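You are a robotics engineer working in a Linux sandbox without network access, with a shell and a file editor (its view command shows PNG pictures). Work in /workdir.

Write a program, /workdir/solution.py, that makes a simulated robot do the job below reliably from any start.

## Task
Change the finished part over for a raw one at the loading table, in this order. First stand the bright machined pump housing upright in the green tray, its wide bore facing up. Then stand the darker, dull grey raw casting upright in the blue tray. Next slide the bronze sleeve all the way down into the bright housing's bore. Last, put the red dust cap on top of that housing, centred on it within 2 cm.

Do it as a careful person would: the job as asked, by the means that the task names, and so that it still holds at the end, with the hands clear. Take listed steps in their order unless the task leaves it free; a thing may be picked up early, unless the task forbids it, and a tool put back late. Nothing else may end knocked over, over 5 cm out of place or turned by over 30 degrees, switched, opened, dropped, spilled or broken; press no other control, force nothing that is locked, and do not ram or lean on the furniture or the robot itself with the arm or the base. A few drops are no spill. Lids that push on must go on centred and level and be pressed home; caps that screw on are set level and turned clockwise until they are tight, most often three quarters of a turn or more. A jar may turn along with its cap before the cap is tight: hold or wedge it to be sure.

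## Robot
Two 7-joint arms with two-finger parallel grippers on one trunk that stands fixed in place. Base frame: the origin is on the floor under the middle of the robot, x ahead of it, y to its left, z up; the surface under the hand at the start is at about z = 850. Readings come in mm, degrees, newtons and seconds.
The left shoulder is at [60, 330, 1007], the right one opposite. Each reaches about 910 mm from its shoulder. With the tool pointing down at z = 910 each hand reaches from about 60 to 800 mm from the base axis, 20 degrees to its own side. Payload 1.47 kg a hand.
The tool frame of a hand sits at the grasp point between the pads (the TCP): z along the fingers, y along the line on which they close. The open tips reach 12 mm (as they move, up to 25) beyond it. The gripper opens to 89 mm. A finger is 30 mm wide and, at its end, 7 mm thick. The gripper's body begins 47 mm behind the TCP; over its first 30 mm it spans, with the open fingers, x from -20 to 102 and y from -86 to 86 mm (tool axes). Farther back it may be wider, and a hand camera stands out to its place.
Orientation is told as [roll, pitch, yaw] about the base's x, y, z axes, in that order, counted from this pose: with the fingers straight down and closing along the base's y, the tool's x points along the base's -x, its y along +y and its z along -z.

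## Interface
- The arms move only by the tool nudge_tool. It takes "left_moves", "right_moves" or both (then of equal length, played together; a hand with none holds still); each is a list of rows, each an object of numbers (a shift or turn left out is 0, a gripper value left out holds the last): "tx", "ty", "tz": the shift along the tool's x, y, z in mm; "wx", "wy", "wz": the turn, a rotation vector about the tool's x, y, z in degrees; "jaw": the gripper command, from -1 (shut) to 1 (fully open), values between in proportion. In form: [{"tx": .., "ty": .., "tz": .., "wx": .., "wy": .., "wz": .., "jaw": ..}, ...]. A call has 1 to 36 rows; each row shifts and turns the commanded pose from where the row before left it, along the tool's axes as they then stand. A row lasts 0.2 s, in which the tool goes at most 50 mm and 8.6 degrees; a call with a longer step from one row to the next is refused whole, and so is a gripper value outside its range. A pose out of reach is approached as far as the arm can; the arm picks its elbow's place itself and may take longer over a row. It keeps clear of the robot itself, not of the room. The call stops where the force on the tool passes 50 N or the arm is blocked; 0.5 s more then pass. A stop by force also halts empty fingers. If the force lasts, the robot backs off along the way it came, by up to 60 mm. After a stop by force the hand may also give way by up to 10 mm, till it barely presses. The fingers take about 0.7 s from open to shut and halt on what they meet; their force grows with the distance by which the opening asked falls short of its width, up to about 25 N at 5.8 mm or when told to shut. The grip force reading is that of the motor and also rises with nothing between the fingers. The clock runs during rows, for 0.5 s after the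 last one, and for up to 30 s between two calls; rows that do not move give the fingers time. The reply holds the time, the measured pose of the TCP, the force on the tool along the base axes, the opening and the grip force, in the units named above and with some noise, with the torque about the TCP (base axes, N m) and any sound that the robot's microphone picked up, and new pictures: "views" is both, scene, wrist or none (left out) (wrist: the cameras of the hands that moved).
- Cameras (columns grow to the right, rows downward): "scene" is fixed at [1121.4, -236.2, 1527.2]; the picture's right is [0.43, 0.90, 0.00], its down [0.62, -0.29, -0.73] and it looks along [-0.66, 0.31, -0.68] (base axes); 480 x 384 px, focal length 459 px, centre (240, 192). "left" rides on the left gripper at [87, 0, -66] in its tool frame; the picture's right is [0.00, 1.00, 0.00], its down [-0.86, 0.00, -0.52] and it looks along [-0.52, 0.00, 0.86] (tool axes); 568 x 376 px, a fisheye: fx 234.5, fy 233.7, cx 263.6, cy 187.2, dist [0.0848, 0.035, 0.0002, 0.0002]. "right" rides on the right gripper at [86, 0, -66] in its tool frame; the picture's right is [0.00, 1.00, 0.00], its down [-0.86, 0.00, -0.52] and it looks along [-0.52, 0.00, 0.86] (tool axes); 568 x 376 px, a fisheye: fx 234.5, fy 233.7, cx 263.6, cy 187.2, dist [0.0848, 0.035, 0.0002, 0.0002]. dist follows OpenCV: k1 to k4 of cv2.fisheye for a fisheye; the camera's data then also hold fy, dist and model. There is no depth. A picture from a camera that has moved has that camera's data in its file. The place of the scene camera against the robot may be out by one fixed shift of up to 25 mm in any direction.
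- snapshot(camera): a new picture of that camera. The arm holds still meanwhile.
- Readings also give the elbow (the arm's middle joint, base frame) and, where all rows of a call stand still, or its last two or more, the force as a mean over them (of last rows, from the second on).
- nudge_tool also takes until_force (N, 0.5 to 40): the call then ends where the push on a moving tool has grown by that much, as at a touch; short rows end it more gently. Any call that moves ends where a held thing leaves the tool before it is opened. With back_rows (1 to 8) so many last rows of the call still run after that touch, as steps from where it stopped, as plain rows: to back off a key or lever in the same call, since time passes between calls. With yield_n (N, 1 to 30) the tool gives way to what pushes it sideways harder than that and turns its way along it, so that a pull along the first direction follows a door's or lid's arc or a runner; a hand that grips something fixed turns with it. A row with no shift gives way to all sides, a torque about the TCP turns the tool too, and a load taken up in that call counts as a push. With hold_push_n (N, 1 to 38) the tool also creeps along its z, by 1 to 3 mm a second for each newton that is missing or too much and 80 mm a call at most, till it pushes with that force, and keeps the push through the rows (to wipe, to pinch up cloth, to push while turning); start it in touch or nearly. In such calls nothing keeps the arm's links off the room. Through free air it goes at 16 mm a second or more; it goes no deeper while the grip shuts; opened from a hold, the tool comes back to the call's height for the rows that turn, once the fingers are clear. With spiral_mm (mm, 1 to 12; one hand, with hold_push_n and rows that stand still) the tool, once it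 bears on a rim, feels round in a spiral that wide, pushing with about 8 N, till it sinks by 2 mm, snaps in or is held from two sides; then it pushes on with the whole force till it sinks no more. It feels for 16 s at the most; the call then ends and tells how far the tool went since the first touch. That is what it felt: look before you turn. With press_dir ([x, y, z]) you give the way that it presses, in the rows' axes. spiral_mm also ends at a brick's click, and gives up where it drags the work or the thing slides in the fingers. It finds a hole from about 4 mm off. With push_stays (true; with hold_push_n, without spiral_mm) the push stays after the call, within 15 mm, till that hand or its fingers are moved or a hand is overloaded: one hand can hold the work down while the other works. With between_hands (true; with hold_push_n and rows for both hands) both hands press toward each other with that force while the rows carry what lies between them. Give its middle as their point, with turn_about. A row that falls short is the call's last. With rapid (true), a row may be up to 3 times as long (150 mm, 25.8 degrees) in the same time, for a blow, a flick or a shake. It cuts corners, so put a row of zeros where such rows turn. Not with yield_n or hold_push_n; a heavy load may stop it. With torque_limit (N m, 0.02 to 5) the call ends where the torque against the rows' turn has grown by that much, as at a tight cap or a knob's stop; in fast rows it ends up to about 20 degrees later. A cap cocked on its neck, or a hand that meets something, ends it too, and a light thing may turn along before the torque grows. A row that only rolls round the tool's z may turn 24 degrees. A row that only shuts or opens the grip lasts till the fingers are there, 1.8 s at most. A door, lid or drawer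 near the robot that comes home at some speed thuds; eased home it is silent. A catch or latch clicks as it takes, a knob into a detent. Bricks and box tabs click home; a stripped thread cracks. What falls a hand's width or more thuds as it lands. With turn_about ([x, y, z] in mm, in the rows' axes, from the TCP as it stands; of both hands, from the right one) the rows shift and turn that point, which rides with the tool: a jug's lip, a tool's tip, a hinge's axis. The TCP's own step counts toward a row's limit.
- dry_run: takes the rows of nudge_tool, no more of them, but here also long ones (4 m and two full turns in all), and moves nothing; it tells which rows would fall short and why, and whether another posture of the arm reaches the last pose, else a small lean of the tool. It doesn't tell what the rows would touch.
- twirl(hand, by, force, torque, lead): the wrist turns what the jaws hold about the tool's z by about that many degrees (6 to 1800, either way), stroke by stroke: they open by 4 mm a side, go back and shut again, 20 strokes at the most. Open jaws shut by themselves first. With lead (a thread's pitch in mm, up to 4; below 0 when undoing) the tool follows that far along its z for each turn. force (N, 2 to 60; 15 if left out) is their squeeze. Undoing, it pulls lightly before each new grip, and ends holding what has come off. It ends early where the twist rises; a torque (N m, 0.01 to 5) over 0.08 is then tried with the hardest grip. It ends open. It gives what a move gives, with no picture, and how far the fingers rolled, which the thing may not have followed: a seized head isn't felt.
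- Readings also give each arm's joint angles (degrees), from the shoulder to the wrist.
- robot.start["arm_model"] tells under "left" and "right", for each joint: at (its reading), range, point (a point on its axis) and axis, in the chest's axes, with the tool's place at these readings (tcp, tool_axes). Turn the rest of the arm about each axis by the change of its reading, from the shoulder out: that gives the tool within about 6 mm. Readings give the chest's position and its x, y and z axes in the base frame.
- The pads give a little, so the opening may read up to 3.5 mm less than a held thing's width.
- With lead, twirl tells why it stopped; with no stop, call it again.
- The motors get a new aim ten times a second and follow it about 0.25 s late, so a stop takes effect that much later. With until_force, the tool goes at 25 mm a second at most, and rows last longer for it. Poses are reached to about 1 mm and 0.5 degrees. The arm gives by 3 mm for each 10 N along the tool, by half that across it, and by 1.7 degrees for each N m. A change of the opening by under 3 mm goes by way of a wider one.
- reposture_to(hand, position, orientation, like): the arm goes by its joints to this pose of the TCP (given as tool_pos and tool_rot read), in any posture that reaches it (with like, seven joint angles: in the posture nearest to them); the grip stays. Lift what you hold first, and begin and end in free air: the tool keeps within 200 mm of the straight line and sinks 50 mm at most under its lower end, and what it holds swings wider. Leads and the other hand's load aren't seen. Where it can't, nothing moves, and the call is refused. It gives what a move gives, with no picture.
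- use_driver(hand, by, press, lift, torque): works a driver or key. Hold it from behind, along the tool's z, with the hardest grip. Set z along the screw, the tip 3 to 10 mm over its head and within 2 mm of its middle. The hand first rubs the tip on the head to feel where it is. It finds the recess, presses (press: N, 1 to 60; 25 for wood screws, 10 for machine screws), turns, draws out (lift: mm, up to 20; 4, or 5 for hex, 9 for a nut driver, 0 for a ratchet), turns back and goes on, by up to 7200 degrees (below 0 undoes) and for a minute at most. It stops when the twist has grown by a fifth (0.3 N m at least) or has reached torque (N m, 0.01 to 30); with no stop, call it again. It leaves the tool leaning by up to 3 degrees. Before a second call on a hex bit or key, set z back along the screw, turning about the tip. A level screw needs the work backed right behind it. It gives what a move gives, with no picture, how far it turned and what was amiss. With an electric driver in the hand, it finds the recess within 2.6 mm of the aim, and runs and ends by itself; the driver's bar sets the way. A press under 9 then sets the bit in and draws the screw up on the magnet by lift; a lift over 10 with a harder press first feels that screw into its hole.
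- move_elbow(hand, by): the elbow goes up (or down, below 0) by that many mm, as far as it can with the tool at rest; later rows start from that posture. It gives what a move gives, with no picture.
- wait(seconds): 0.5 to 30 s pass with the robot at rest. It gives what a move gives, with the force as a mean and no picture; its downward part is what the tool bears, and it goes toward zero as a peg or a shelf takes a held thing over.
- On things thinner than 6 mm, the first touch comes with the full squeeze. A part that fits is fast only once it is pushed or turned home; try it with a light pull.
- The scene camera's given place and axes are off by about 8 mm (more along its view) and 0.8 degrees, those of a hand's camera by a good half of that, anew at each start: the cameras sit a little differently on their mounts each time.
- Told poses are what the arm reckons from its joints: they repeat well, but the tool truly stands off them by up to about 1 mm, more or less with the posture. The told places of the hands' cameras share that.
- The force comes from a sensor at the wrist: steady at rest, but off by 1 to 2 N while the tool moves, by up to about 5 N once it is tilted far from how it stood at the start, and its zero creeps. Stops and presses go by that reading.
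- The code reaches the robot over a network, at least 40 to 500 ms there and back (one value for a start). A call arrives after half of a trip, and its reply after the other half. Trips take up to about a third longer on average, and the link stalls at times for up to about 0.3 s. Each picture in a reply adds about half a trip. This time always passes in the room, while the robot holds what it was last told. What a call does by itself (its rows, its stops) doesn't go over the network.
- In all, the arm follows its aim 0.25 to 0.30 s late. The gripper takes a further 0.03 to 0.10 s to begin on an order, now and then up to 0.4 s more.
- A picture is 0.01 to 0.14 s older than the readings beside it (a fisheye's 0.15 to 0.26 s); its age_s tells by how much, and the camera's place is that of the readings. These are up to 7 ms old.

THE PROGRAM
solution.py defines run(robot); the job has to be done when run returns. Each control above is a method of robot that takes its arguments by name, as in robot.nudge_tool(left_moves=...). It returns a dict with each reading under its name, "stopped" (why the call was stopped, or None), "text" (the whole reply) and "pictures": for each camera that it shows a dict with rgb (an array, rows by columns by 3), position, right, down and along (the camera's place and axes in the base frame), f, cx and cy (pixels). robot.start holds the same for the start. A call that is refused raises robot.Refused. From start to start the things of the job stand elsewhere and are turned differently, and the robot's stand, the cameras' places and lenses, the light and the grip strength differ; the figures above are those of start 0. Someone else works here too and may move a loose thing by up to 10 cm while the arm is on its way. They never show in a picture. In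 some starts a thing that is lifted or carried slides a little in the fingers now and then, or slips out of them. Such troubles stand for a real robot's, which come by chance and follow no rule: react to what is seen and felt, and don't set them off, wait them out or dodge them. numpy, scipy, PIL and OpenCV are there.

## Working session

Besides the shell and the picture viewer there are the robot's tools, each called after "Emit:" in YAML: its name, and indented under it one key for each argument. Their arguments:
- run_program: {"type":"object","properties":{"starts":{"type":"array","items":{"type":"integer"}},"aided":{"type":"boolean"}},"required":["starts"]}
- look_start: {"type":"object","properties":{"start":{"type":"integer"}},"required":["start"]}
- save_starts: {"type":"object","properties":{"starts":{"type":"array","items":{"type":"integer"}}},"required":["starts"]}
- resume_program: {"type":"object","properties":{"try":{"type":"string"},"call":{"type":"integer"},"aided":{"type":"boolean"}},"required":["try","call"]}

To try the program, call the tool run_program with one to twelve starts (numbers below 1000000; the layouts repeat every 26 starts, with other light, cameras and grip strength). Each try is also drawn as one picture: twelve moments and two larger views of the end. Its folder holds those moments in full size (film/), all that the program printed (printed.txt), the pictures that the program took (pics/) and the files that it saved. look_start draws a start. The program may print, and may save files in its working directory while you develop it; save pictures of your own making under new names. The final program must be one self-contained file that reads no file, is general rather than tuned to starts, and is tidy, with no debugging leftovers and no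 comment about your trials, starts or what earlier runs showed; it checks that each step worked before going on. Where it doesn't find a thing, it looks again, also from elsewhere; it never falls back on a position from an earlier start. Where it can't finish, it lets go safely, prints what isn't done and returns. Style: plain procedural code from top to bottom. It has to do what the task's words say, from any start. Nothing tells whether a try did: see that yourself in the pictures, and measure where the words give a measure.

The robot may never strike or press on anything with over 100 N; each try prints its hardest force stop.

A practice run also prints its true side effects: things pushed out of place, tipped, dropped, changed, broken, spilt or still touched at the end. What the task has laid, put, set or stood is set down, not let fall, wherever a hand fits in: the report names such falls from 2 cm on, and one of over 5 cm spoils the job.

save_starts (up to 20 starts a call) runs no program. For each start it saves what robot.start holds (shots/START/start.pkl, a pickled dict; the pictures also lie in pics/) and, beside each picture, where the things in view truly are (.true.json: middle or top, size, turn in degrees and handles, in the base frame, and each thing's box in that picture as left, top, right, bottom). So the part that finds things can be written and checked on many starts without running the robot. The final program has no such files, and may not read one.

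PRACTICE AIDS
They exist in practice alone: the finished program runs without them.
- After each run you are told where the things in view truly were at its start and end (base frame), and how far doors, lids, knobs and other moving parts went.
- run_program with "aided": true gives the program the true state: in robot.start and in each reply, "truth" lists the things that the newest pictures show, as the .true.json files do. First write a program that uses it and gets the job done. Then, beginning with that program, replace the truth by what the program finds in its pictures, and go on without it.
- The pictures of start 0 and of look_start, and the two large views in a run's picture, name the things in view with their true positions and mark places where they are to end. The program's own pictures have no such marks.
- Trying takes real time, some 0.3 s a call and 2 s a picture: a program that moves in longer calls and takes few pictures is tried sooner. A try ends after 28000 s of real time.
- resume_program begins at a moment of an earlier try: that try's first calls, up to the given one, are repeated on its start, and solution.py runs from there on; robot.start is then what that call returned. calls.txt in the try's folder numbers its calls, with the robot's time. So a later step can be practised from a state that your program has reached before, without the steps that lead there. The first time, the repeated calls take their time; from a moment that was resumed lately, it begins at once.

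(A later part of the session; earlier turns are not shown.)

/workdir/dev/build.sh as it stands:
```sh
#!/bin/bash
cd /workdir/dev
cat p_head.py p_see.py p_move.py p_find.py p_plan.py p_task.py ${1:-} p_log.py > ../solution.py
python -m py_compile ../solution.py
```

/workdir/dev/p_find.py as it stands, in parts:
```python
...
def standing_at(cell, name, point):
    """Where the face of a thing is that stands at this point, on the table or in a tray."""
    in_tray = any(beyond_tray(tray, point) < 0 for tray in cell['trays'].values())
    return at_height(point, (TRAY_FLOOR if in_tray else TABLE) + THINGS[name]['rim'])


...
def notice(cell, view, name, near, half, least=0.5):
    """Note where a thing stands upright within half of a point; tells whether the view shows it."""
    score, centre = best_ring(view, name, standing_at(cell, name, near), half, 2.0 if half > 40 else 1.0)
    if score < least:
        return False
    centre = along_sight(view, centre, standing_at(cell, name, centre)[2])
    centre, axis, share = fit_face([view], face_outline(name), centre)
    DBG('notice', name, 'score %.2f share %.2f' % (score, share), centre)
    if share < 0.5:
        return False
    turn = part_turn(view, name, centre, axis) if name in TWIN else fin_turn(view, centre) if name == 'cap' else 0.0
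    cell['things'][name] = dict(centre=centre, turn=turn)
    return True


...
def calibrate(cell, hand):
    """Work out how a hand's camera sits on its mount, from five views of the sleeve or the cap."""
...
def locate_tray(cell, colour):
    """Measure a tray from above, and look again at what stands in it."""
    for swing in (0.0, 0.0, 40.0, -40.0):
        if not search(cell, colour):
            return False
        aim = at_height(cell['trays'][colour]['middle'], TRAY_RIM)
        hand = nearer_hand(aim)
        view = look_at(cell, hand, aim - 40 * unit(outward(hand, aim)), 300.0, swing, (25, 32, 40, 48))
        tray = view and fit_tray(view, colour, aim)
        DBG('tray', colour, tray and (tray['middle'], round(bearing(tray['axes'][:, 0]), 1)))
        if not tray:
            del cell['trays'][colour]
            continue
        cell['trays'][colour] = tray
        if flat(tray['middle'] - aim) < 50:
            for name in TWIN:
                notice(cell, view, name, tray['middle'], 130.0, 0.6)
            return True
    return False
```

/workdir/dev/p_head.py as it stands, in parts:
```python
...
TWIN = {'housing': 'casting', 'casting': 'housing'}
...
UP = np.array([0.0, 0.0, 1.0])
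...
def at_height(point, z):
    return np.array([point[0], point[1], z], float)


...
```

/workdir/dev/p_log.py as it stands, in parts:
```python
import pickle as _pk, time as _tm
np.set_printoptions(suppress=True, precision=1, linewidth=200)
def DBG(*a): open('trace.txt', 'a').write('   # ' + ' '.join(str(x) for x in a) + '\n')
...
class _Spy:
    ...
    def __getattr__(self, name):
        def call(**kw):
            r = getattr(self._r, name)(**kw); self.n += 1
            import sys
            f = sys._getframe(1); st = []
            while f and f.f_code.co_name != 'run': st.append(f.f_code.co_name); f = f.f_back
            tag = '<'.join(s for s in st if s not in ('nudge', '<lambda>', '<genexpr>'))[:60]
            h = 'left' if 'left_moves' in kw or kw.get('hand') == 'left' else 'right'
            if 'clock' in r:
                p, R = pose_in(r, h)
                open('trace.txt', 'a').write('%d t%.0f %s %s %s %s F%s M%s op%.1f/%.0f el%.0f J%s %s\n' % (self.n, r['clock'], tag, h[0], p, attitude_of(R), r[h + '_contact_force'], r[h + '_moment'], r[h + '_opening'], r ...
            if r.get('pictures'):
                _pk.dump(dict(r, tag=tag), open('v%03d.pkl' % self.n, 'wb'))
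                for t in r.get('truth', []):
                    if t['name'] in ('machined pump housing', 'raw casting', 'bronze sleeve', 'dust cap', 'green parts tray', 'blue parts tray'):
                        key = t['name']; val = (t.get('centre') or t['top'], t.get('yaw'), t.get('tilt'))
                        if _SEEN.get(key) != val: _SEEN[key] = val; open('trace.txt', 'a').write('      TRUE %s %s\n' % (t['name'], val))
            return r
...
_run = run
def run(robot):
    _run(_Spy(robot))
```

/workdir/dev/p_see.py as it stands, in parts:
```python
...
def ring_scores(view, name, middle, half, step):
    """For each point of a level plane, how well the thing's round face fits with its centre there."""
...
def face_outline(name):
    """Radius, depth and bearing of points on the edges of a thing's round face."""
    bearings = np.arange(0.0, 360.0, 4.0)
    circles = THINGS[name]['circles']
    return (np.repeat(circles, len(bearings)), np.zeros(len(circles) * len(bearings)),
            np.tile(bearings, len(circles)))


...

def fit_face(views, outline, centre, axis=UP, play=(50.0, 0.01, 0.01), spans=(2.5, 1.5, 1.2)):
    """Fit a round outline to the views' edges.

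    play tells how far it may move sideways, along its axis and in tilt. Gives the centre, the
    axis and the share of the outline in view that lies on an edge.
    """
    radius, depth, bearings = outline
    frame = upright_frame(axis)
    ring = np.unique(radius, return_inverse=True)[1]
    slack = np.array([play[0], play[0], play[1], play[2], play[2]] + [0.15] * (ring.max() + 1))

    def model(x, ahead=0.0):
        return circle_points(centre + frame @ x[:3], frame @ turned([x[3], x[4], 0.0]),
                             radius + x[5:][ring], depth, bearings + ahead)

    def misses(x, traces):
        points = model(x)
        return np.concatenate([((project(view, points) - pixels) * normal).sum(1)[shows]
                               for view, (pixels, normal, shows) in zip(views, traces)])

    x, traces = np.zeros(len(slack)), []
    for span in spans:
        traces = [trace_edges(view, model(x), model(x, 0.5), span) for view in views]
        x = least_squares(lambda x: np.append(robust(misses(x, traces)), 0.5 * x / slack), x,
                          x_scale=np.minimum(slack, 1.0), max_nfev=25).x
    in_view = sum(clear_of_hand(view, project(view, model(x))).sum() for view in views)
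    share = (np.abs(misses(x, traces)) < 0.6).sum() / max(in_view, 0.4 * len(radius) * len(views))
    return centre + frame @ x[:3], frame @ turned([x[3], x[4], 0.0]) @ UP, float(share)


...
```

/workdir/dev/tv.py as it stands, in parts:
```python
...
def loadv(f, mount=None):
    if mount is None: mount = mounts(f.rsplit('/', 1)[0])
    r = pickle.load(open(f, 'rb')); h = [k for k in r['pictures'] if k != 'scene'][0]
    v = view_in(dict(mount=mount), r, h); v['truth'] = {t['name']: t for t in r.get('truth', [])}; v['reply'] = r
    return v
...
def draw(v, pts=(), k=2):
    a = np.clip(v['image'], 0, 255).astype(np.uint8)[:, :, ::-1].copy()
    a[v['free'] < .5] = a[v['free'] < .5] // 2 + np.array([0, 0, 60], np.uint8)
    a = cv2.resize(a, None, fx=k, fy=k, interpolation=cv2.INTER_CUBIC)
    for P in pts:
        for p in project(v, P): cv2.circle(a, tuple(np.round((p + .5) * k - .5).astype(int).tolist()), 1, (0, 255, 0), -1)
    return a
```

View /workdir/dev/a.png

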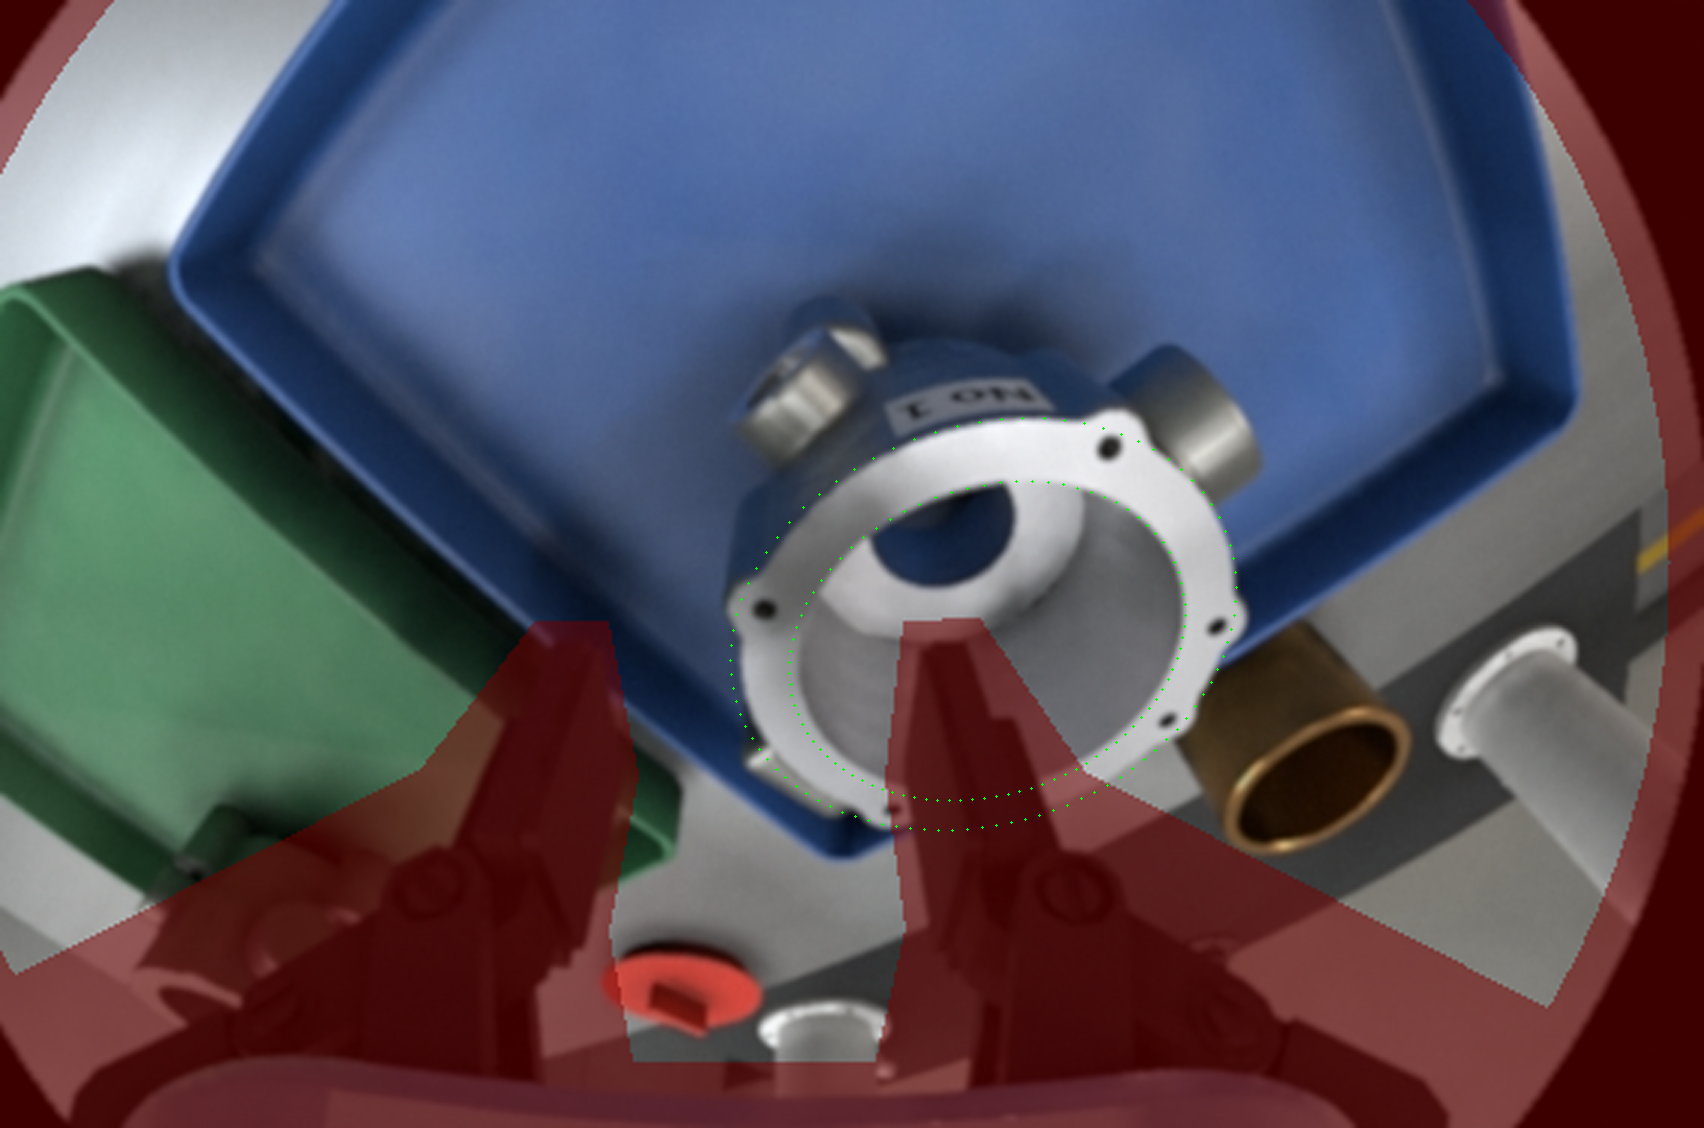

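```bash
cd /workdir/dev; python - <<'E'
s=open('p_see.py').read()
s=s.replace("def fit_face(views, outline, centre, axis=UP, play=(50.0, 0.01, 0.01), spans=(2.5, 1.5, 1.2)):","def fit_face(views, outline, centre, axis=UP, play=(50.0, 1.0, 0.01), spans=(4.0, 2.5, 1.5, 1.2)):")
open('p_see.py','w').write(s)
s=open('p_find.py').read()
s=s.replace("    cell['things'][name] = dict(centre=centre, turn=turn)","    cell['things'][name] = dict(centre=standing_at(cell, name, centre), turn=turn)")
s=s.replace("    if share < 0.5:\n        return False\n","    if share < 0.45 or abs(centre[2] - standing_at(cell, name, centre)[2]) > 12:\n        return False\n")
open('p_find.py','w').write(s)
s=open('p_log.py').read()
s=s.replace("round(bearing","round(bearing").replace("np.set_printoptions(suppress=True, precision=1,","np.set_printoptions(suppress=True, legacy='1.25', precision=1,")
s=s.replace("def run(robot):\n    _run","_calibrate = calibrate\ndef calibrate(cell, hand):\n    _calibrate(cell, hand); _pk.dump(cell['mount'], open('mount.pkl', 'wb'))\ndef run(robot):\n    _run")
s=s.replace("st = []\n","st = []\n").replace("if s not in ('nudge', '<lambda>', '<genexpr>'))[:60]","if s not in ('nudge', '<lambda>', '<genexpr>', 'move', 'go_over', 'stand_in_tray', 'transfer', 'bring_over_housing'))[:34]")
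open('p_log.py','w').write(s)
E
./build.sh; python - <<'E'
from tv import *
for f in ('032','029','040'):
    v=loadv('../runs/007_start0/v%s.pkl'%f)
    print(fit_face([v],face_outline('housing'),np.array([548.2,-70.2,942])))
E
```

```text
(array([546.42, -70.76, 939.17]), array([0., 0., 1.]), 0.8095238095238095)
(array([547.89, -70.09, 942.55]), array([ 0., -0.,  1.]), 0.8555555555555555)
(array([546.35, -70.72, 939.22]), array([0., 0., 1.]), 0.8175675675675675)
```

Emit:
run_program:
  starts: [0]
  aided: true

```text
start 0: the program crashed; ended at 506 s after 176 calls; force stops 0; side effects: none; picture: runs/008_start0/film.png
truly, at the start (base frame, mm): machined pump housing middle [544.0, -71.0, 898.0], turned -90.0 degrees; green parts tray top [630.0, 225.0, 854.0], turned -90.0 degrees; raw casting middle [557.0, 294.0, 898.0], turned -90.0 degrees; blue parts tray top [587.0, -110.0, 854.0], turned -90.0 degrees; bronze sleeve middle [381.0, -125.0, 877.0], turned 87.0 degrees; No 1 housing's bore top [547.0, -70.0, 888.0], turned -96.0 degrees; dust cap middle [376.0, 195.0, 866.0], turned -178.0 degrees; sponge middle [430.0, 400.0, 866.0]; parts tray middle [587.0, -110.0, 867.0], turned -90.0 degrees; parts tray middle [630.0, 225.0, 867.0], turned -90.0 degrees; left table drawer middle [482.0, 190.0, 726.0], slid to 0.0 (shut 0.0, open 320.0)
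truly, at the end (base frame, mm): machined pump housing middle [678.0, 171.0, 898.0], turned -79.0 degrees; green parts tray top [630.0, 225.0, 854.0], turned -90.0 degrees; raw casting middle [557.0, -75.0, 898.0], turned -89.0 degrees; blue parts tray top [587.0, -110.0, 854.0], turned -90.0 degrees; bronze sleeve middle [688.0, 171.0, 966.0], turned 87.0 degrees; No 1 housing's bore top [680.0, 173.0, 888.0], turned -85.0 degrees; dust cap middle [376.0, 195.0, 866.0], turned -178.0 degrees; sponge middle [430.0, 400.0, 866.0]; left table drawer middle [482.0, 190.0, 726.0], slid to 0.0 (shut 0.0, open 320.0); parts tray middle [630.0, 225.0, 867.0], turned -90.0 degrees; chip brush middle [450.0, 550.0, 859.0], turned -90.0 degrees; parts tray middle [587.0, -110.0, 867.0], turned -90.0 degrees; pin gauge middle [665.0, -575.0, 893.0], turned -90.0 degrees; pin gauge middle [665.0, -543.0, 893.0], turned -90.0 degrees; pin gauge middle [665.0, -511.0, 893.0], turned -90.0 degrees; right table drawer middle [482.0, -460.0, 726.0], slid to 0.0 (shut 0.0, open 320.0)
truly, parts that move: left table drawer slides from 0 (shut) to 320 (open) mm: 0 at the start, 0 to 0 on the way, 0 at the end; right table drawer slides from 0 (shut) to 320 (open) mm: 0 at the start, 0 to 0 on the way, 0 at the end
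Traceback (most recent call last):
  File "solution.py", line 1061, in run
    _run(_Spy(robot))
    ~~~~^^^^^^^^^^^^^
  File "solution.py", line 1024, in run
    and fit_sleeve(cell) and fit_cap(cell))
                             ~~~~~~~^^^^^^
  File "solution.py", line 1005, in fit_cap
    held = bring_over_housing(cell, 'cap')
  File "solution.py", line 971, in bring_over_housing
    plan = plan_for(cell, name, [(0.0, cell['things']['housing']['centre'] + above)], 'housing')
                                       ~~~~~~~~~~~~~~^^^^^^^^^^^
KeyError: 'housing'
```

```bash
cd /workdir/runs/008_start0; cut -c1-250 trace.txt | sed -n '38,175p' | sed 's/ el[0-9]* J\[[^]]*\]//'
```

```text
26 t74 look<look_at<locate_tray l [ 536.5  221.8 1088.8] [-12.6  25.    0. ] F[1.3, -1.1, 2.3] M[0.18, 0.32, 0.05] op88.9/0 
   # tray green (array([630.6, 222.6, 854. ]), 180.0)
   # notice casting score 0.74 share 0.78 [561.1 294.  939.8]
27 t78 park<travel<look_at<locate l [ 294.   564.4 1118.4] [45.  -0.1 -0.3] F[0.1, 0.0, 0.2] M[0.01, 0.02, 0.0] op88.9/0 
28 t83 travel<look_at<locate r [ 511.3  -94.2 1017.2] [27.5 25.1  0.3] F[-0.6, 0.1, 0.0] M[-0.01, -0.09, -0.04] op88.9/0 
29 t84 look<look_at<locate r [ 511.4  -94.7 1017.2] [27.4 25.1  0.3] F[-0.5, 0.1, -0.1] M[0.0, -0.09, -0.03] op88.9/0 
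   # notice housing score 0.74 share 0.86 [548.1 -70.  942.4]
   # plan housing left cost 13 [574.7 -37.1 934. ] [-39.  -0.   0.] [677.4 170.  942. ] [-24.  -0.   0.]
30 t88 park<travel<pick_up r [ 292.4 -563.8 1120.1] [-45.    0.4   0.1] F[-0.4, 0.1, -0.3] M[-0.02, -0.06, 0.01] op88.9/0 
31 t93 travel<pick_up l [573.8 -37.7 975.4] [-38.9  -0.4   0.2] F[-0.2, -0.2, 0.3] M[0.02, -0.03, 0.0] op50.0/0 
32 t94 look<pick_up l [573.8 -37.4 975.4] [-38.8  -0.3   0.2] F[-0.2, -0.1, 0.1] M[0.01, -0.03, 0.0] op50.0/0 
   # notice housing score 0.61 share 0.79 [546.2 -70.4 939.4]
33 t98 pick_up l [572.9 -37.2 933.9] [-39.3   0.3  -0.2] F[-0.1, -0.2, 0.2] M[0.03, -0.02, 0.0] op50.0/0 
34 t99 set_jaw<pick_up l [572.6 -37.7 934.3] [-39.2   0.3  -0.2] F[-0.5, -1.9, 0.4] M[-0.11, -0.16, 0.06] op13.3/25 
35 t102 rise<pick_up l [572.7 -37.6 948.3] [-39.3   0.2   0.2] F[-0.1, 0.0, -9.4] M[0.32, -0.27, 0.0] op13.3/25 
36 t103 look<still_held<pick_up l [573.1 -37.8 948.5] [-39.4   0.1  -0.1] F[-0.7, -0.5, -8.3] M[0.33, -0.26, -0.01] op13.3/24 
      TRUE machined pump housing ([545.0, -70.0, 912.0], -90.0, 1)
   # held housing [1.8 8.2 8.1 4.5 1.5 1.9 1.6] moved [ 0.4  1.2 -3.4] tilt [-0.3 -0.6] at [546.7 -69.9 953.2]
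37 t108 carry l [694.  209.6 982.4] [-23.8   0.1  -0.2] F[-0.1, -0.5, -9.5] M[0.46, -0.2, 0.01] op13.3/25 
38 t109 look<still_held<carry l [694.2 209.1 982.8] [-23.8  -0.    0. ] F[-0.4, -0.4, -9.5] M[0.42, -0.23, 0.0] op13.3/25 
      TRUE machined pump housing ([676.0, 171.0, 946.0], -75.0, 1)
   # held housing [8.5 8.5 1.6 1.  0.7 1.6 1.4] moved [-0.  -0.1 -0.1] tilt [-0.1 -0.8] at [677.4 171.  987.3]
39 t110 lower l [694.2 207.8 982.7] [-23.8  -0.    0. ] F[-0.4, -0.6, -9.5] M[0.44, -0.24, 0.01] op13.3/25 
40 t116 lower l [694.3 207.5 934.4] [-24.3  -0.   -0.6] F[-0.6, -0.8, -7.7] M[0.26, -0.15, -0.01] op13.3/24 stopped in row 21 (left hand): the force on the tool changed by as much as was asked; the commanded pose
   # lowered housing short -3.1
41 t118 set_jaw<let_go l [693.7 207.3 935.1] [-24.3   0.1   0.1] F[-0.3, -0.6, 0.1] M[0.09, -0.06, 0.0] op50.0/0 
42 t119 rise<let_go l [693.8 207.4 983.5] [-24.3   0.1   0. ] F[-0.2, -0.3, -0.1] M[0.05, -0.03, 0.01] op50.0/0 
43 t122 travel<look_at<locate_tray l [ 550.4  237.5 1088.9] [-10.6  25.   -0.1] F[1.0, -1.7, 2.3] M[0.26, 0.27, 0.09] op88.9/0 
44 t123 look<look_at<locate_tray l [ 550.9  237.4 1088.9] [-10.6  25.   -0.1] F[0.9, -1.4, 2.1] M[0.21, 0.25, 0.08] op88.9/0 
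      TRUE machined pump housing ([677.0, 169.0, 898.0], -76.0, 0)
   # tray green (array([630.2, 222.9, 854. ]), 179.9)
   # notice housing score 0.80 share 0.81 [679.4 170.2 939.5]
   # notice casting score 0.77 share 0.81 [560.6 294.2 939.5]
45 t125 travel<look_at<locate l [ 635.5  181.5 1015.8] [-14.5  25.1   0.1] F[1.1, -1.6, 2.2] M[0.24, 0.27, 0.08] op88.9/0 
46 t126 look<look_at<locate l [ 635.4  181.9 1015.9] [-14.5  25.2   0.1] F[0.9, -1.7, 2.3] M[0.26, 0.25, 0.09] op88.9/0 
   # notice housing score 0.52 share 0.20 [674.8 159.3 943.2]
47 t131 park<travel<look_at<search<locate l [ 293.5  563.8 1122. ] [45.1 -0.1  0. ] F[-0.2, -0.5, 0.3] M[0.08, -0.04, 0.01] op88.9/0 
48 t135 travel<look_at<search<locate r [ 511.9 -133.2 1175.5] [23.5 20.  -0.2] F[-0.3, 0.3, -0.4] M[-0.02, -0.07, -0.02] op88.9/0 
49 t136 look<look_at<search<locate r [ 511.7 -133.6 1175.7] [23.4 20.1 -0.2] F[-0.4, 0.3, -0.4] M[-0.03, -0.08, -0.03] op88.9/0 
50 t140 park<travel<look_at<search<locate r [ 293.  -564.  1119.7] [-45.   -0.3  -0. ] F[-0.4, 0.3, -0.1] M[-0.04, -0.06, 0.01] op88.9/0 
51 t144 travel<look_at<search<locate l [ 511.4  133.2 1175.3] [-23.6  20.    0. ] F[0.5, -1.4, 2.2] M[0.23, 0.17, 0.06] op88.9/0 
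52 t146 look<look_at<search<locate l [ 511.3  133.7 1175.2] [-23.6  20.    0. ] F[0.3, -1.4, 2.1] M[0.24, 0.14, 0.07] op88.9/0 
   # notice housing score 0.82 share 0.74 [679.3 170.2 939.8]
53 t148 travel<look_at<locate l [ 634.9  181.5 1015.8] [-14.4  24.8  -0.2] F[0.8, -1.8, 2.6] M[0.29, 0.24, 0.11] op88.9/0 
54 t150 look<look_at<locate l [ 634.7  181.7 1016. ] [-14.4  24.9  -0.2] F[0.8, -1.5, 2.3] M[0.23, 0.24, 0.07] op88.9/0 
   # notice housing score 0.52 share 0.17 [674.9 158.9 943.9]
55 t154 park<travel<look_at<search<locate l [ 293.4  562.5 1121.2] [45.2  0.1  0.1] F[0.1, -0.3, 0.0] M[0.06, 0.01, 0.0] op88.9/0 
56 t158 travel<look_at<search<locate r [ 511.9 -133.8 1176.5] [23.6 20.2 -0. ] F[-0.7, 0.2, -0.5] M[-0.01, -0.13, -0.02] op88.9/0 
57 t159 look<look_at<search<locate r [ 511.7 -134.2 1176.6] [23.6 20.2 -0. ] F[-0.6, -0.2, -0.4] M[0.04, -0.13, -0.01] op88.9/0 
58 t164 park<travel<look_at<search<locate r [ 292.2 -563.2 1120.5] [-45.    0.1  -0.1] F[-0.2, 0.3, -0.5] M[-0.03, -0.03, 0.01] op88.9/0 
59 t168 travel<look_at<search<locate l [ 511.3  133.8 1175.8] [-23.5  20.    0.1] F[0.8, -1.5, 1.9] M[0.24, 0.19, 0.06] op88.9/0 
60 t169 look<look_at<search<locate l [ 511.   134.3 1175.7] [-23.4  20.1   0.1] F[0.8, -1.3, 1.8] M[0.22, 0.19, 0.05] op88.9/0 
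   # notice housing score 0.81 share 0.77 [678.9 170.3 939.7]
61 t172 travel<look_at<locate l [ 641.9  143.4 1015.5] [35.5 25.  -0. ] F[1.7, -0.3, 1.4] M[-0.02, 0.31, 0.08] op88.9/0 
62 t173 look<look_at<locate l [ 641.7  143.4 1015.7] [35.4 25.  -0. ] F[1.6, -0.4, 1.1] M[0.02, 0.28, 0.08] op88.9/0 
   # notice housing score 0.51 share 0.23 [678.5 159.2 942.7]
63 t178 park<travel<look_at<search<locate l [ 293.3  564.1 1120.9] [44.8 -0.2  0.1] F[-0.2, -0.3, 0.1] M[0.04, -0.03, 0.01] op88.9/0 
64 t182 travel<look_at<search<locate r [ 512.2 -133.8 1175.7] [23.2 19.7 -0. ] F[-0.3, 0.0, -0.4] M[0.03, -0.06, 0.0] op88.9/0 
65 t183 look<look_at<search<locate r [ 512.1 -134.2 1175.7] [23.2 19.8  0. ] F[-0.3, 0.2, -0.5] M[0.0, -0.07, 0.0] op88.9/0 
66 t187 park<travel<look_at<search<locate r [ 295.1 -563.7 1118.8] [-44.8   0.1   0.2] F[0.0, 0.4, -0.6] M[-0.05, -0.01, 0.01] op88.9/0 
67 t191 travel<look_at<search<locate l [ 512.7  133.3 1176.8] [-23.5  20.1  -0.1] F[0.7, -1.3, 1.9] M[0.23, 0.18, 0.05] op88.9/0 
68 t192 look<look_at<search<locate l [ 512.9  133.8 1176.7] [-23.3  20.1  -0.1] F[0.8, -1.4, 1.9] M[0.23, 0.19, 0.05] op88.9/0 
   # notice housing score 0.82 share 0.77 [679.3 169.9 939.5]
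69 t195 travel<look_at<locate l [ 660.2  212.  1016. ] [-64.5  25.    0. ] F[0.2, -1.7, 1.9] M[0.34, 0.06, 0.05] op88.9/0 
70 t196 look<look_at<locate l [ 659.8  211.9 1015.9] [-64.4  25.   -0. ] F[0.0, -1.9, 1.7] M[0.35, 0.04, 0.07] op88.9/0 
   # notice housing score 0.81 share 0.84 [679.  169.9 939.2]
71 t201 park<travel<look_at<locate_tray l [ 293.7  562.9 1119.9] [45.1 -0.   0.1] F[0.1, -0.3, 0.3] M[0.06, 0.02, 0.0] op88.9/0 
72 t205 travel<look_at<locate_tray r [ 521.3 -146.7 1088.6] [21.6 24.9  0.3] F[0.0, 0.3, -0.9] M[-0.02, -0.07, -0.03] op88.9/0 
73 t206 look<look_at<locate_tray r [ 521.1 -147.7 1089.1] [21.6 25.   0.1] F[-0.2, 0.0, -0.4] M[0.03, -0.06, -0.01] op88.9/0 
   # tray blue (array([ 588.5, -109.5,  854. ]), 179.9)
74 t210 park<travel<look_at<locate r [ 292.6 -563.7 1119.2] [-44.8   0.1   0.2] F[-0.1, 0.4, -0.9] M[-0.05, -0.01, 0.01] op88.9/0 
75 t214 travel<look_at<locate l [ 515.4  297.4 1014.9] [-3.9 25.   0. ] F[1.5, -1.3, 2.4] M[0.19, 0.35, 0.08] op88.9/0 
76 t215 look<look_at<locate l [ 515.3  297.5 1014.9] [-4.4 25.  -0. ] F[1.4, -1.3, 2.1] M[0.18, 0.32, 0.08] op88.9/0 
   # notice casting score 0.78 share 0.81 [560.7 294.1 939.8]
   # plan casting left cost 0 [586.2 325.6 931.7] [-39.  -0.   0.] [557.3 -74.4 939.7] [-39.  -0.   0.]
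77 t218 travel<pick_up l [586.  325.8 976.2] [-38.9  -0.   -0.1] F[0.0, -0.3, 0.5] M[0.06, 0.02, 0.0] op50.0/0 
78 t219 look<pick_up l [586.1 325.7 976.7] [-38.8   0.1  -0.1] F[0.1, -0.5, 0.2] M[0.08, 0.03, 0.0] op50.0/0 
   # notice casting score 0.61 share 0.81 [560.  294.4 939.8]
79 t223 pick_up l [585.4 326.  932. ] [-38.8  -0.   -0.1] F[0.2, -0.4, 0.3] M[0.05, 0.03, 0.01] op50.0/0 
80 t224 set_jaw<pick_up l [585.2 325.3 932.3] [-38.9   0.1  -0.2] F[-2.0, -1.8, 2.5] M[0.04, 0.13, -0.03] op16.9/25 
81 t227 rise<pick_up l [585.7 325.9 946.3] [-38.9  -0.1   0.3] F[-0.1, -0.6, -10.0] M[0.35, -0.2, -0.01] op16.9/25 
82 t228 look<still_held<pick_up l [586.  326.2 946.5] [-38.8  -0.2   0.2] F[-0.1, -0.7, -9.9] M[0.42, -0.28, 0.01] op16.9/25 
      TRUE machined pump housing ([677.0, 170.0, 898.0], -76.0, 0)
      TRUE raw casting ([560.0, 295.0, 911.0], -89.0, 1)
   # held casting [7.5 7.5 7.4 0.9 0.4 0.4 1. ] moved [ 0.9  0.5 -0.8] tilt [-0.4 -0.8] at [561.5 295.  953.2]
83 t233 carry l [580.2 -43.2 979.9] [-39.2   0.4  -0.1] F[0.0, -0.7, -9.8] M[0.42, -0.28, 0.01] op16.9/25 
84 t235 look<still_held<carry l [580.3 -43.1 980.1] [-39.2   0.5  -0.1] F[0.0, -0.8, -9.9] M[0.43, -0.28, 0.01] op16.9/25 
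      TRUE raw casting ([554.0, -74.0, 945.0], -89.0, 1)
   # held casting [7.1 7.2 0.6 0.3 0.6 1.  1.1] moved [-0.  -0.1  0.1] tilt [-0.7 -0.1] at [555.5 -74.1 987.1]
85 t236 lower l [582.1 -43.4 979.3] [-39.2  -0.3   0. ] F[-0.4, -0.4, -10.1] M[0.37, -0.3, 0.0] op16.9/25 
86 t242 lower l [582.9 -43.5 932.5] [-38.6  -0.   -0.4] F[0.4, -0.8, -7.0] M[0.22, -0.16, 0.04] op16.9/25 stopped in row 22 (left hand): the force on the tool changed by as much as was asked; the commanded pose now lies
   # lowered casting short -0.2
87 t243 set_jaw<let_go l [581.6 -43.2 932.9] [-38.7  -0.1   0.1] F[0.0, -0.5, 0.5] M[0.08, 0.0, 0.01] op49.7/0 
88 t245 rise<let_go l [581.7 -43.1 984.3] [-38.7  -0.1   0.1] F[-0.1, -0.5, 0.4] M[0.08, -0.01, 0.01] op49.7/0 
89 t250 park<travel<look_at<locate_tray l [ 294.3  563.3 1119. ] [44.7 -0.1 -0. ] F[-0.2, -0.7, 0.3] M[0.1, -0.03, 0.01] op49.7/0 
90 t254 travel<look_at<locate_tray r [ 513.2 -139.4 1088.6] [22.9 25.2 -0.1] F[-0.1, 0.2, -0.6] M[-0.01, -0.05, -0.02] op88.9/0 
91 t255 look<look_at<locate_tray r [ 512.9 -140.4 1088.4] [22.8 25.3  0. ] F[-0.4, 0.0, -0.6] M[0.02, -0.1, -0.02] op88.9/0 
      TRUE raw casting ([557.0, -75.0, 898.0], -89.0, 0)
   # tray blue (array([ 588.4, -109.7,  854. ]), 179.9)
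   # notice casting score 0.79 share 0.84 [560.2 -74.1 942.3]
92 t258 travel<look_at<locate r [ 520.1  -94.8 1013.5] [26.7 24.5 -0.1] F[0.0, 0.3, -0.4] M[-0.02, -0.04, -0.03] op88.9/0 
93 t259 look<look_at<locate r [ 520.3  -95.  1013.7] [27.2 24.6 -0.1] F[-0.3, 0.3, -0.6] M[-0.02, -0.09, -0.04] op88.9/0 
   # notice casting score 0.73 share 0.86 [560.4 -74.3 943.1]
94 t263 park<travel<look_at<locate<fit_sle r [ 290.9 -563.7 1118.4] [-45.1  -0.    0.2] F[-0.1, 0.3, -0.9] M[-0.04, -0.02, 0.01] op88.9/0 
95 t267 travel<look_at<locate<fit_sleeve l [ 638.3  182.7 1017.2] [-13.9  25.3  -0.3] F[1.0, -1.2, 2.7] M[0.2, 0.29, 0.06] op88.9/0 
96 t268 look<look_at<locate<fit_sleeve l [ 638.   183.  1017.2] [-13.9  25.3  -0.3] F[1.1, -1.6, 2.4] M[0.24, 0.3, 0.09] op88.9/0 
   # notice housing score 0.53 share 0.19 [669.5 167.9 939.6]
97 t273 park<travel<look_at<search<locate< l [ 294.   563.5 1122. ] [44.8 -0.   0.2] F[-0.2, -0.3, 0.4] M[0.03, -0.02, 0.01] op88.9/0 
98 t277 travel<look_at<search<locate<fit_s r [ 512.6 -133.7 1176.6] [23.3 20.  -0. ] F[-0.4, 0.1, -0.6] M[-0.01, -0.09, -0.02] op88.9/0 
99 t278 look<look_at<search<locate<fit_sle r [ 512.5 -134.2 1176.7] [23.2 20.  -0. ] F[-0.5, 0.2, -0.7] M[-0.02, -0.12, -0.03] op88.9/0 
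100 t282 park<travel<look_at<search<locate< r [ 294.6 -563.5 1120. ] [-45.   -0.2   0.2] F[-0.3, 0.3, -0.6] M[-0.03, -0.05, 0.0] op88.9/0 
101 t286 travel<look_at<search<locate<fit_s l [ 512.1  133.7 1175.2] [-23.6  20.1   0.2] F[0.8, -1.2, 2.2] M[0.21, 0.21, 0.04] op88.9/0 
102 t287 look<look_at<search<locate<fit_sle l [ 511.8  134.2 1174.9] [-23.6  20.2   0.2] F[0.8, -1.2, 2.0] M[0.2, 0.21, 0.05] op88.9/0 
   # notice housing score 0.82 share 0.77 [679.2 170.1 939.6]
103 t290 travel<look_at<locate<fit_sleeve l [ 634.7  182.4 1015.5] [-14.6  24.8  -0.1] F[1.1, -1.5, 2.6] M[0.24, 0.29, 0.07] op88.9/0 
104 t292 look<look_at<locate<fit_sleeve l [ 634.3  182.  1015.7] [-14.6  24.8  -0.1] F[1.0, -1.3, 2.3] M[0.21, 0.27, 0.06] op88.9/0 
   # notice housing score 0.51 share 0.19 [674.8 159.2 944.3]
105 t296 park<travel<look_at<search<locate< l [ 291.5  561.8 1119.9] [45.1  0.1 -0.3] F[0.0, -0.5, 0.3] M[0.08, 0.0, 0.01] op88.9/0 
106 t300 travel<look_at<search<locate<fit_s r [ 511.3 -132.6 1174. ] [23.9 19.9 -0.4] F[0.1, 0.1, -0.9] M[0.01, -0.05, -0.02] op88.9/0 
107 t301 look<look_at<search<locate<fit_sle r [ 511.1 -133.1 1173.8] [23.8 19.9 -0.3] F[-0.2, 0.3, -1.0] M[-0.02, -0.08, -0.03] op88.9/0 
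108 t306 park<travel<look_at<search<locate< r [ 292.3 -563.  1119.3] [-45.2  -0.2   0. ] F[-0.1, 0.1, -0.8] M[0.01, -0.02, 0.0] op88.9/0 
109 t309 travel<look_at<search<locate<fit_s l [ 513.2  133.9 1174. ] [-23.2  19.8  -0. ] F[0.8, -1.2, 2.2] M[0.22, 0.22, 0.04] op88.9/0 
110 t310 look<look_at<search<locate<fit_sle l [ 513.2  134.  1174.1] [-23.1  19.8   0. ] F[0.6, -1.2, 2.2] M[0.2, 0.19, 0.05] op88.9/0 
   # notice housing score 0.82 share 0.77 [679.  170.1 939.6]
111 t314 travel<look_at<locate<fit_sleeve l [ 641.9  143.5 1016. ] [35.4 24.9 -0. ] F[1.8, -0.3, 1.5] M[-0.01, 0.33, 0.1] op88.9/0 
112 t315 look<look_at<locate<fit_sleeve l [ 641.6  143.6 1016.3] [35.3 24.9 -0. ] F[1.7, -0.3, 1.4] M[-0.01, 0.31, 0.08] op88.9/0 
   # notice housing score 0.51 share 0.22 [678.8 159.3 942.7]
113 t320 park<travel<look_at<search<locate< l [ 293.2  563.  1119.9] [44.8  0.2 -0.2] F[0.1, -0.4, 0.4] M[0.05, 0.0, 0.0] op88.9/0 
114 t324 travel<look_at<search<locate<fit_s r [ 510.2 -133.5 1177.6] [23.8 20.   0. ] F[-0.3, 0.0, -1.0] M[0.03, -0.11, -0.02] op88.9/0 
115 t325 look<look_at<search<locate<fit_sle r [ 510.  -133.8 1177.7] [23.8 20.   0. ] F[-0.2, 0.2, -1.0] M[0.0, -0.08, -0.03] op88.9/0 
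116 t329 park<travel<look_at<search<locate< r [ 291.9 -563.  1118.8] [-45.2   0.1   0.2] F[0.1, 0.4, -1.1] M[-0.05, 0.02, -0.01] op88.9/0 
117 t333 travel<look_at<search<locate<fit_s l [ 513.4  134.4 1174.9] [-23.6  19.8  -0. ] F[0.8, -1.1, 2.2] M[0.2, 0.21, 0.04] op88.9/0 
118 t334 look<look_at<search<locate<fit_sle l [ 513.2  134.8 1174.9] [-23.5  19.8  -0.1] F[0.8, -1.3, 1.7] M[0.22, 0.18, 0.05] op88.9/0 
   # notice housing score 0.82 share 0.77 [679.2 170.  939.6]
119 t337 travel<look_at<locate<fit_sleeve l [ 659.4  211.1 1016.4] [-64.3  25.3  -0.1] F[0.0, -1.8, 2.2] M[0.36, 0.05, 0.06] op88.9/0 
120 t338 look<look_at<locate<fit_sleeve l [ 659.3  211.1 1016.3] [-64.2  25.3  -0.1] F[-0.1, -1.9, 1.9] M[0.37, 0.03, 0.07] op88.9/0 
   # notice housing score 0.80 share 0.84 [679.1 169.6 939.3]
121 t343 park<travel<look_at<locate<fit_sle l [ 293.1  563.3 1122.1] [44.8  0.2  0.2] F[0.0, -0.5, 0.4] M[0.07, 0.0, 0.0] op88.9/0 
```

```bash
cd /workdir/runs/008_start0; cut -c1-330 trace.txt | sed -n '176,215p' | sed 's/ el[0-9]* J\[[^]]*\]//'; cd ../../dev; python - <<'E'
from tv import *
ims=[]
for f in ('046','062','070'):
    v=loadv('../runs/008_start0/v%s.pkl'%f)
    c0=np.array([679.,170,939.5])
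    for z in (939.5,942):
      for step in (1.,2.):
        print(f,z,step,[ring_scores(v,n,at_height(c0,z),4,step)[0].max().round(2) for n in TWIN])
    ims.append(draw(v,[],2)[50:650,250:850])
cv2.imwrite('a.png',np.hstack(ims))
E
```

```text
122 t347 travel<look_at<locate<fit_sleeve r [ 345.8 -152.1  983.3] [31.9 24.9 -0.1] F[-0.3, -0.1, -0.8] M[0.05, -0.09, -0.01] op88.9/0 
123 t348 look<look_at<locate<fit_sleeve r [ 346.  -152.4  983.5] [31.8 24.9  0. ] F[-0.2, 0.3, -0.9] M[0.0, -0.09, -0.03] op88.9/0 
   # notice sleeve score 0.72 share 0.85 [ 381.8 -124.6  904.7]
   # plan sleeve left cost 12 [ 379.6 -123.7  906.3] [-20.   8.  -0.] [679.1 169.6 996. ] [-20.   8.  -0.]
124 t352 park<travel<pick_up<fit_sleeve r [ 293.3 -564.7 1120.3] [-45.1  -0.3   0.1] F[-0.1, 0.4, -0.8] M[-0.05, -0.01, 0.0] op88.9/0 
125 t358 travel<pick_up<fit_sleeve l [ 383.1 -123.1  929.8] [-19.6   8.    0.1] F[0.4, -0.6, 1.1] M[0.09, 0.07, 0.02] op88.9/0 
126 t359 look<pick_up<fit_sleeve l [ 383.2 -122.7  930.1] [-19.5   8.    0.1] F[0.2, -0.7, 1.0] M[0.12, 0.05, 0.02] op88.9/0 
   # notice sleeve score 0.80 share 0.68 [ 380.4 -125.1  901. ]
127 t362 pick_up<fit_sleeve l [ 377.7 -124.6  906.2] [-20.    8.    0.1] F[0.3, -0.7, 1.1] M[0.11, 0.06, 0.02] op88.9/0 
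128 t363 settle<pick_up<fit_sleeve l [ 377.7 -124.6  906.4] [-20.    8.    0.1] F[0.2, -0.7, 1.2] M[0.12, 0.06, 0.02] op88.9/0 
129 t364 settle<pick_up<fit_sleeve l [ 378.1 -123.3  905.3] [-19.9   7.9  -0.4] F[0.2, -0.8, 1.0] M[0.12, 0.04, 0.01] op88.9/0 
130 t365 settle<pick_up<fit_sleeve l [ 378.5 -124.7  906.5] [-20.5   8.    0.1] F[0.2, -0.7, 1.1] M[0.12, 0.05, 0.01] op88.9/0 
131 t366 settle<pick_up<fit_sleeve l [ 377.6 -124.4  906.1] [-20.    8.    0.1] F[0.2, -0.7, 1.1] M[0.11, 0.05, 0.02] op88.9/0 
132 t368 set_jaw<pick_up<fit_sleeve l [ 377.8 -124.1  906.1] [-20.    8.    0.1] F[0.6, -0.8, 1.0] M[0.02, 0.12, 0.04] op74.2/25 
133 t370 rise<pick_up<fit_sleeve l [ 377.8 -124.6  921.7] [-20.    8.    0.2] F[0.4, -0.8, -3.9] M[0.14, 0.1, 0.02] op74.2/25 
134 t371 look<still_held<pick_up<fit_sleeve l [ 377.9 -124.5  921.4] [-20.    8.    0.2] F[0.3, -0.8, -3.7] M[0.14, 0.09, 0.02] op74.2/25 
      TRUE bronze sleeve ([381.0, -125.0, 892.0], 87.0, 0)
   # held sleeve [4.9 6.5 6.5 3.4 3.3 1.3 1.2] moved [-1.3  0.1 -5. ] tilt [ 1.  -1.2] at [ 379.3 -125.1  914.3]
135 t378 carry<fit_sleeve l [ 612.   194.7 1017.1] [-19.9   8.2   0. ] F[-0.1, -0.7, -3.8] M[0.11, 0.02, 0.02] op74.2/25 
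136 t379 look<still_held<carry<fit_sleeve l [ 612.1  194.8 1017.1] [-19.9   8.2   0. ] F[0.3, -0.7, -3.8] M[0.11, 0.08, 0.02] op74.2/25 
      TRUE bronze sleeve ([615.0, 194.0, 988.0], 87.0, 0)
   # held sleeve [7.4 4.7 4.8 3.  0.9 0.8 0.6] moved [ 0.8 -0.3  1.6] tilt [-0.6  0.1] at [ 614.3  193.9 1011.7]
137 t380 look<fit_sleeve l [ 612.1  194.8 1017.1] [-20.    8.2   0. ] F[0.2, -0.6, -4.0] M[0.09, 0.06, 0.01] op74.2/25 
   # notice housing score 0.65 share 0.77 [679.  170.3 938.9]
138 t383 lower<fit_sleeve l [ 676.7  171.3 1016.4] [-19.9   8.    0. ] F[0.3, -0.8, -3.9] M[0.13, 0.07, 0.02] op74.2/25 
139 t386 lower<fit_sleeve l [676.7 171.4 998.1] [-19.9   8.    0. ] F[0.2, -0.8, -3.7] M[0.13, 0.06, 0.02] op74.2/24 stopped in row 10 (left hand): the force on the tool changed by as much as was asked; the commanded pose now lies on the row's line, as far along as the tool got
   # sleeve short 26.7
140 t387 look<fit_sleeve l [676.9 171.4 998.3] [-19.9   8.    0. ] F[0.2, -0.8, -3.9] M[0.12, 0.05, 0.02] op74.2/25 
      TRUE bronze sleeve ([680.0, 171.0, 969.0], 87.0, 0)
141 t404 fit_sleeve l [679.3 172.2 997.3] [-19.2   8.    0.1] F[2.1, 4.8, 4.0] M[0.07, 0.05, 0.02] op74.2/25 the left tool went since the first touch: [2.2, 0.9, -0.8]
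142 t406 look<fit_sleeve l [679.3 172.1 997.3] [-19.2   8.    0.1] F[2.1, 4.8, 4.2] M[0.07, 0.04, 0.02] op74.2/26 
      TRUE machined pump housing ([678.0, 171.0, 898.0], -79.0, 0)
      TRUE bronze sleeve ([680.0, 172.0, 969.0], 88.0, 8)
143 t408 set_jaw<let_go<fit_sleeve l [679.1 172.7 997.1] [-19.1   7.8  -0.2] F[0.4, -0.3, 1.1] M[0.06, 0.08, 0.02] op88.9/0 
144 t409 rise<let_go<fit_sleeve l [677.5 167.1 999. ] [-19.5   7.8  -0.1] F[0.7, 1.1, 0.7] M[0.13, 0.07, 0.05] op88.9/1 
145 t411 travel<look_at<fit_sleeve l [ 634.6  181.4 1015.8] [-14.3  24.9  -0.1] F[1.0, -1.2, 2.4] M[0.2, 0.28, 0.06] op88.9/0 
146 t412 look<look_at<fit_sleeve l [ 635.   181.2 1015.9] [-14.4  24.9  -0.1] F[1.1, -1.2, 2.2] M[0.2, 0.27, 0.06] op88.9/0 
      TRUE bronze sleeve ([688.0, 171.0, 966.0], 87.0, 25)
147 t415 travel<look_at<fit_sleeve l [ 669.7  172.2 1028.6] [-14.5   0.1   0.1] F[-0.1, -0.1, 0.3] M[0.01, -0.01, 0.02] op88.9/0 
148 t416 look<look_at<fit_sleeve l [ 669.6  172.4 1028.8] [-14.4   0.1   0.1] F[0.0, -0.2, 0.5] M[0.03, 0.01, 0.01] op88.9/0 
046 939.5 1.0 [np.float32(0.79), np.float32(0.62)]
046 939.5 2.0 [np.float32(0.74), np.float32(0.72)]
046 942 1.0 [np.float32(0.74), np.float32(0.68)]
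046 942 2.0 [np.float32(0.71), np.float32(0.73)]
062 939.5 1.0 [np.float32(0.78), np.float32(0.64)]
062 939.5 2.0 [np.float32(0.7), np.float32(0.69)]
062 942 1.0 [np.float32(0.72), np.float32(0.65)]
062 942 2.0 [np.float32(0.69), np.float32(0.7)]
070 939.5 1.0 [np.float32(0.84), np.float32(0.64)]
070 939.5 2.0 [np.float32(0.82), np.float32(0.8)]
070 942 1.0 [np.float32(0.81), np.float32(0.75)]
070 942 2.0 [np.float32(0.8), np.float32(0.8)]
```

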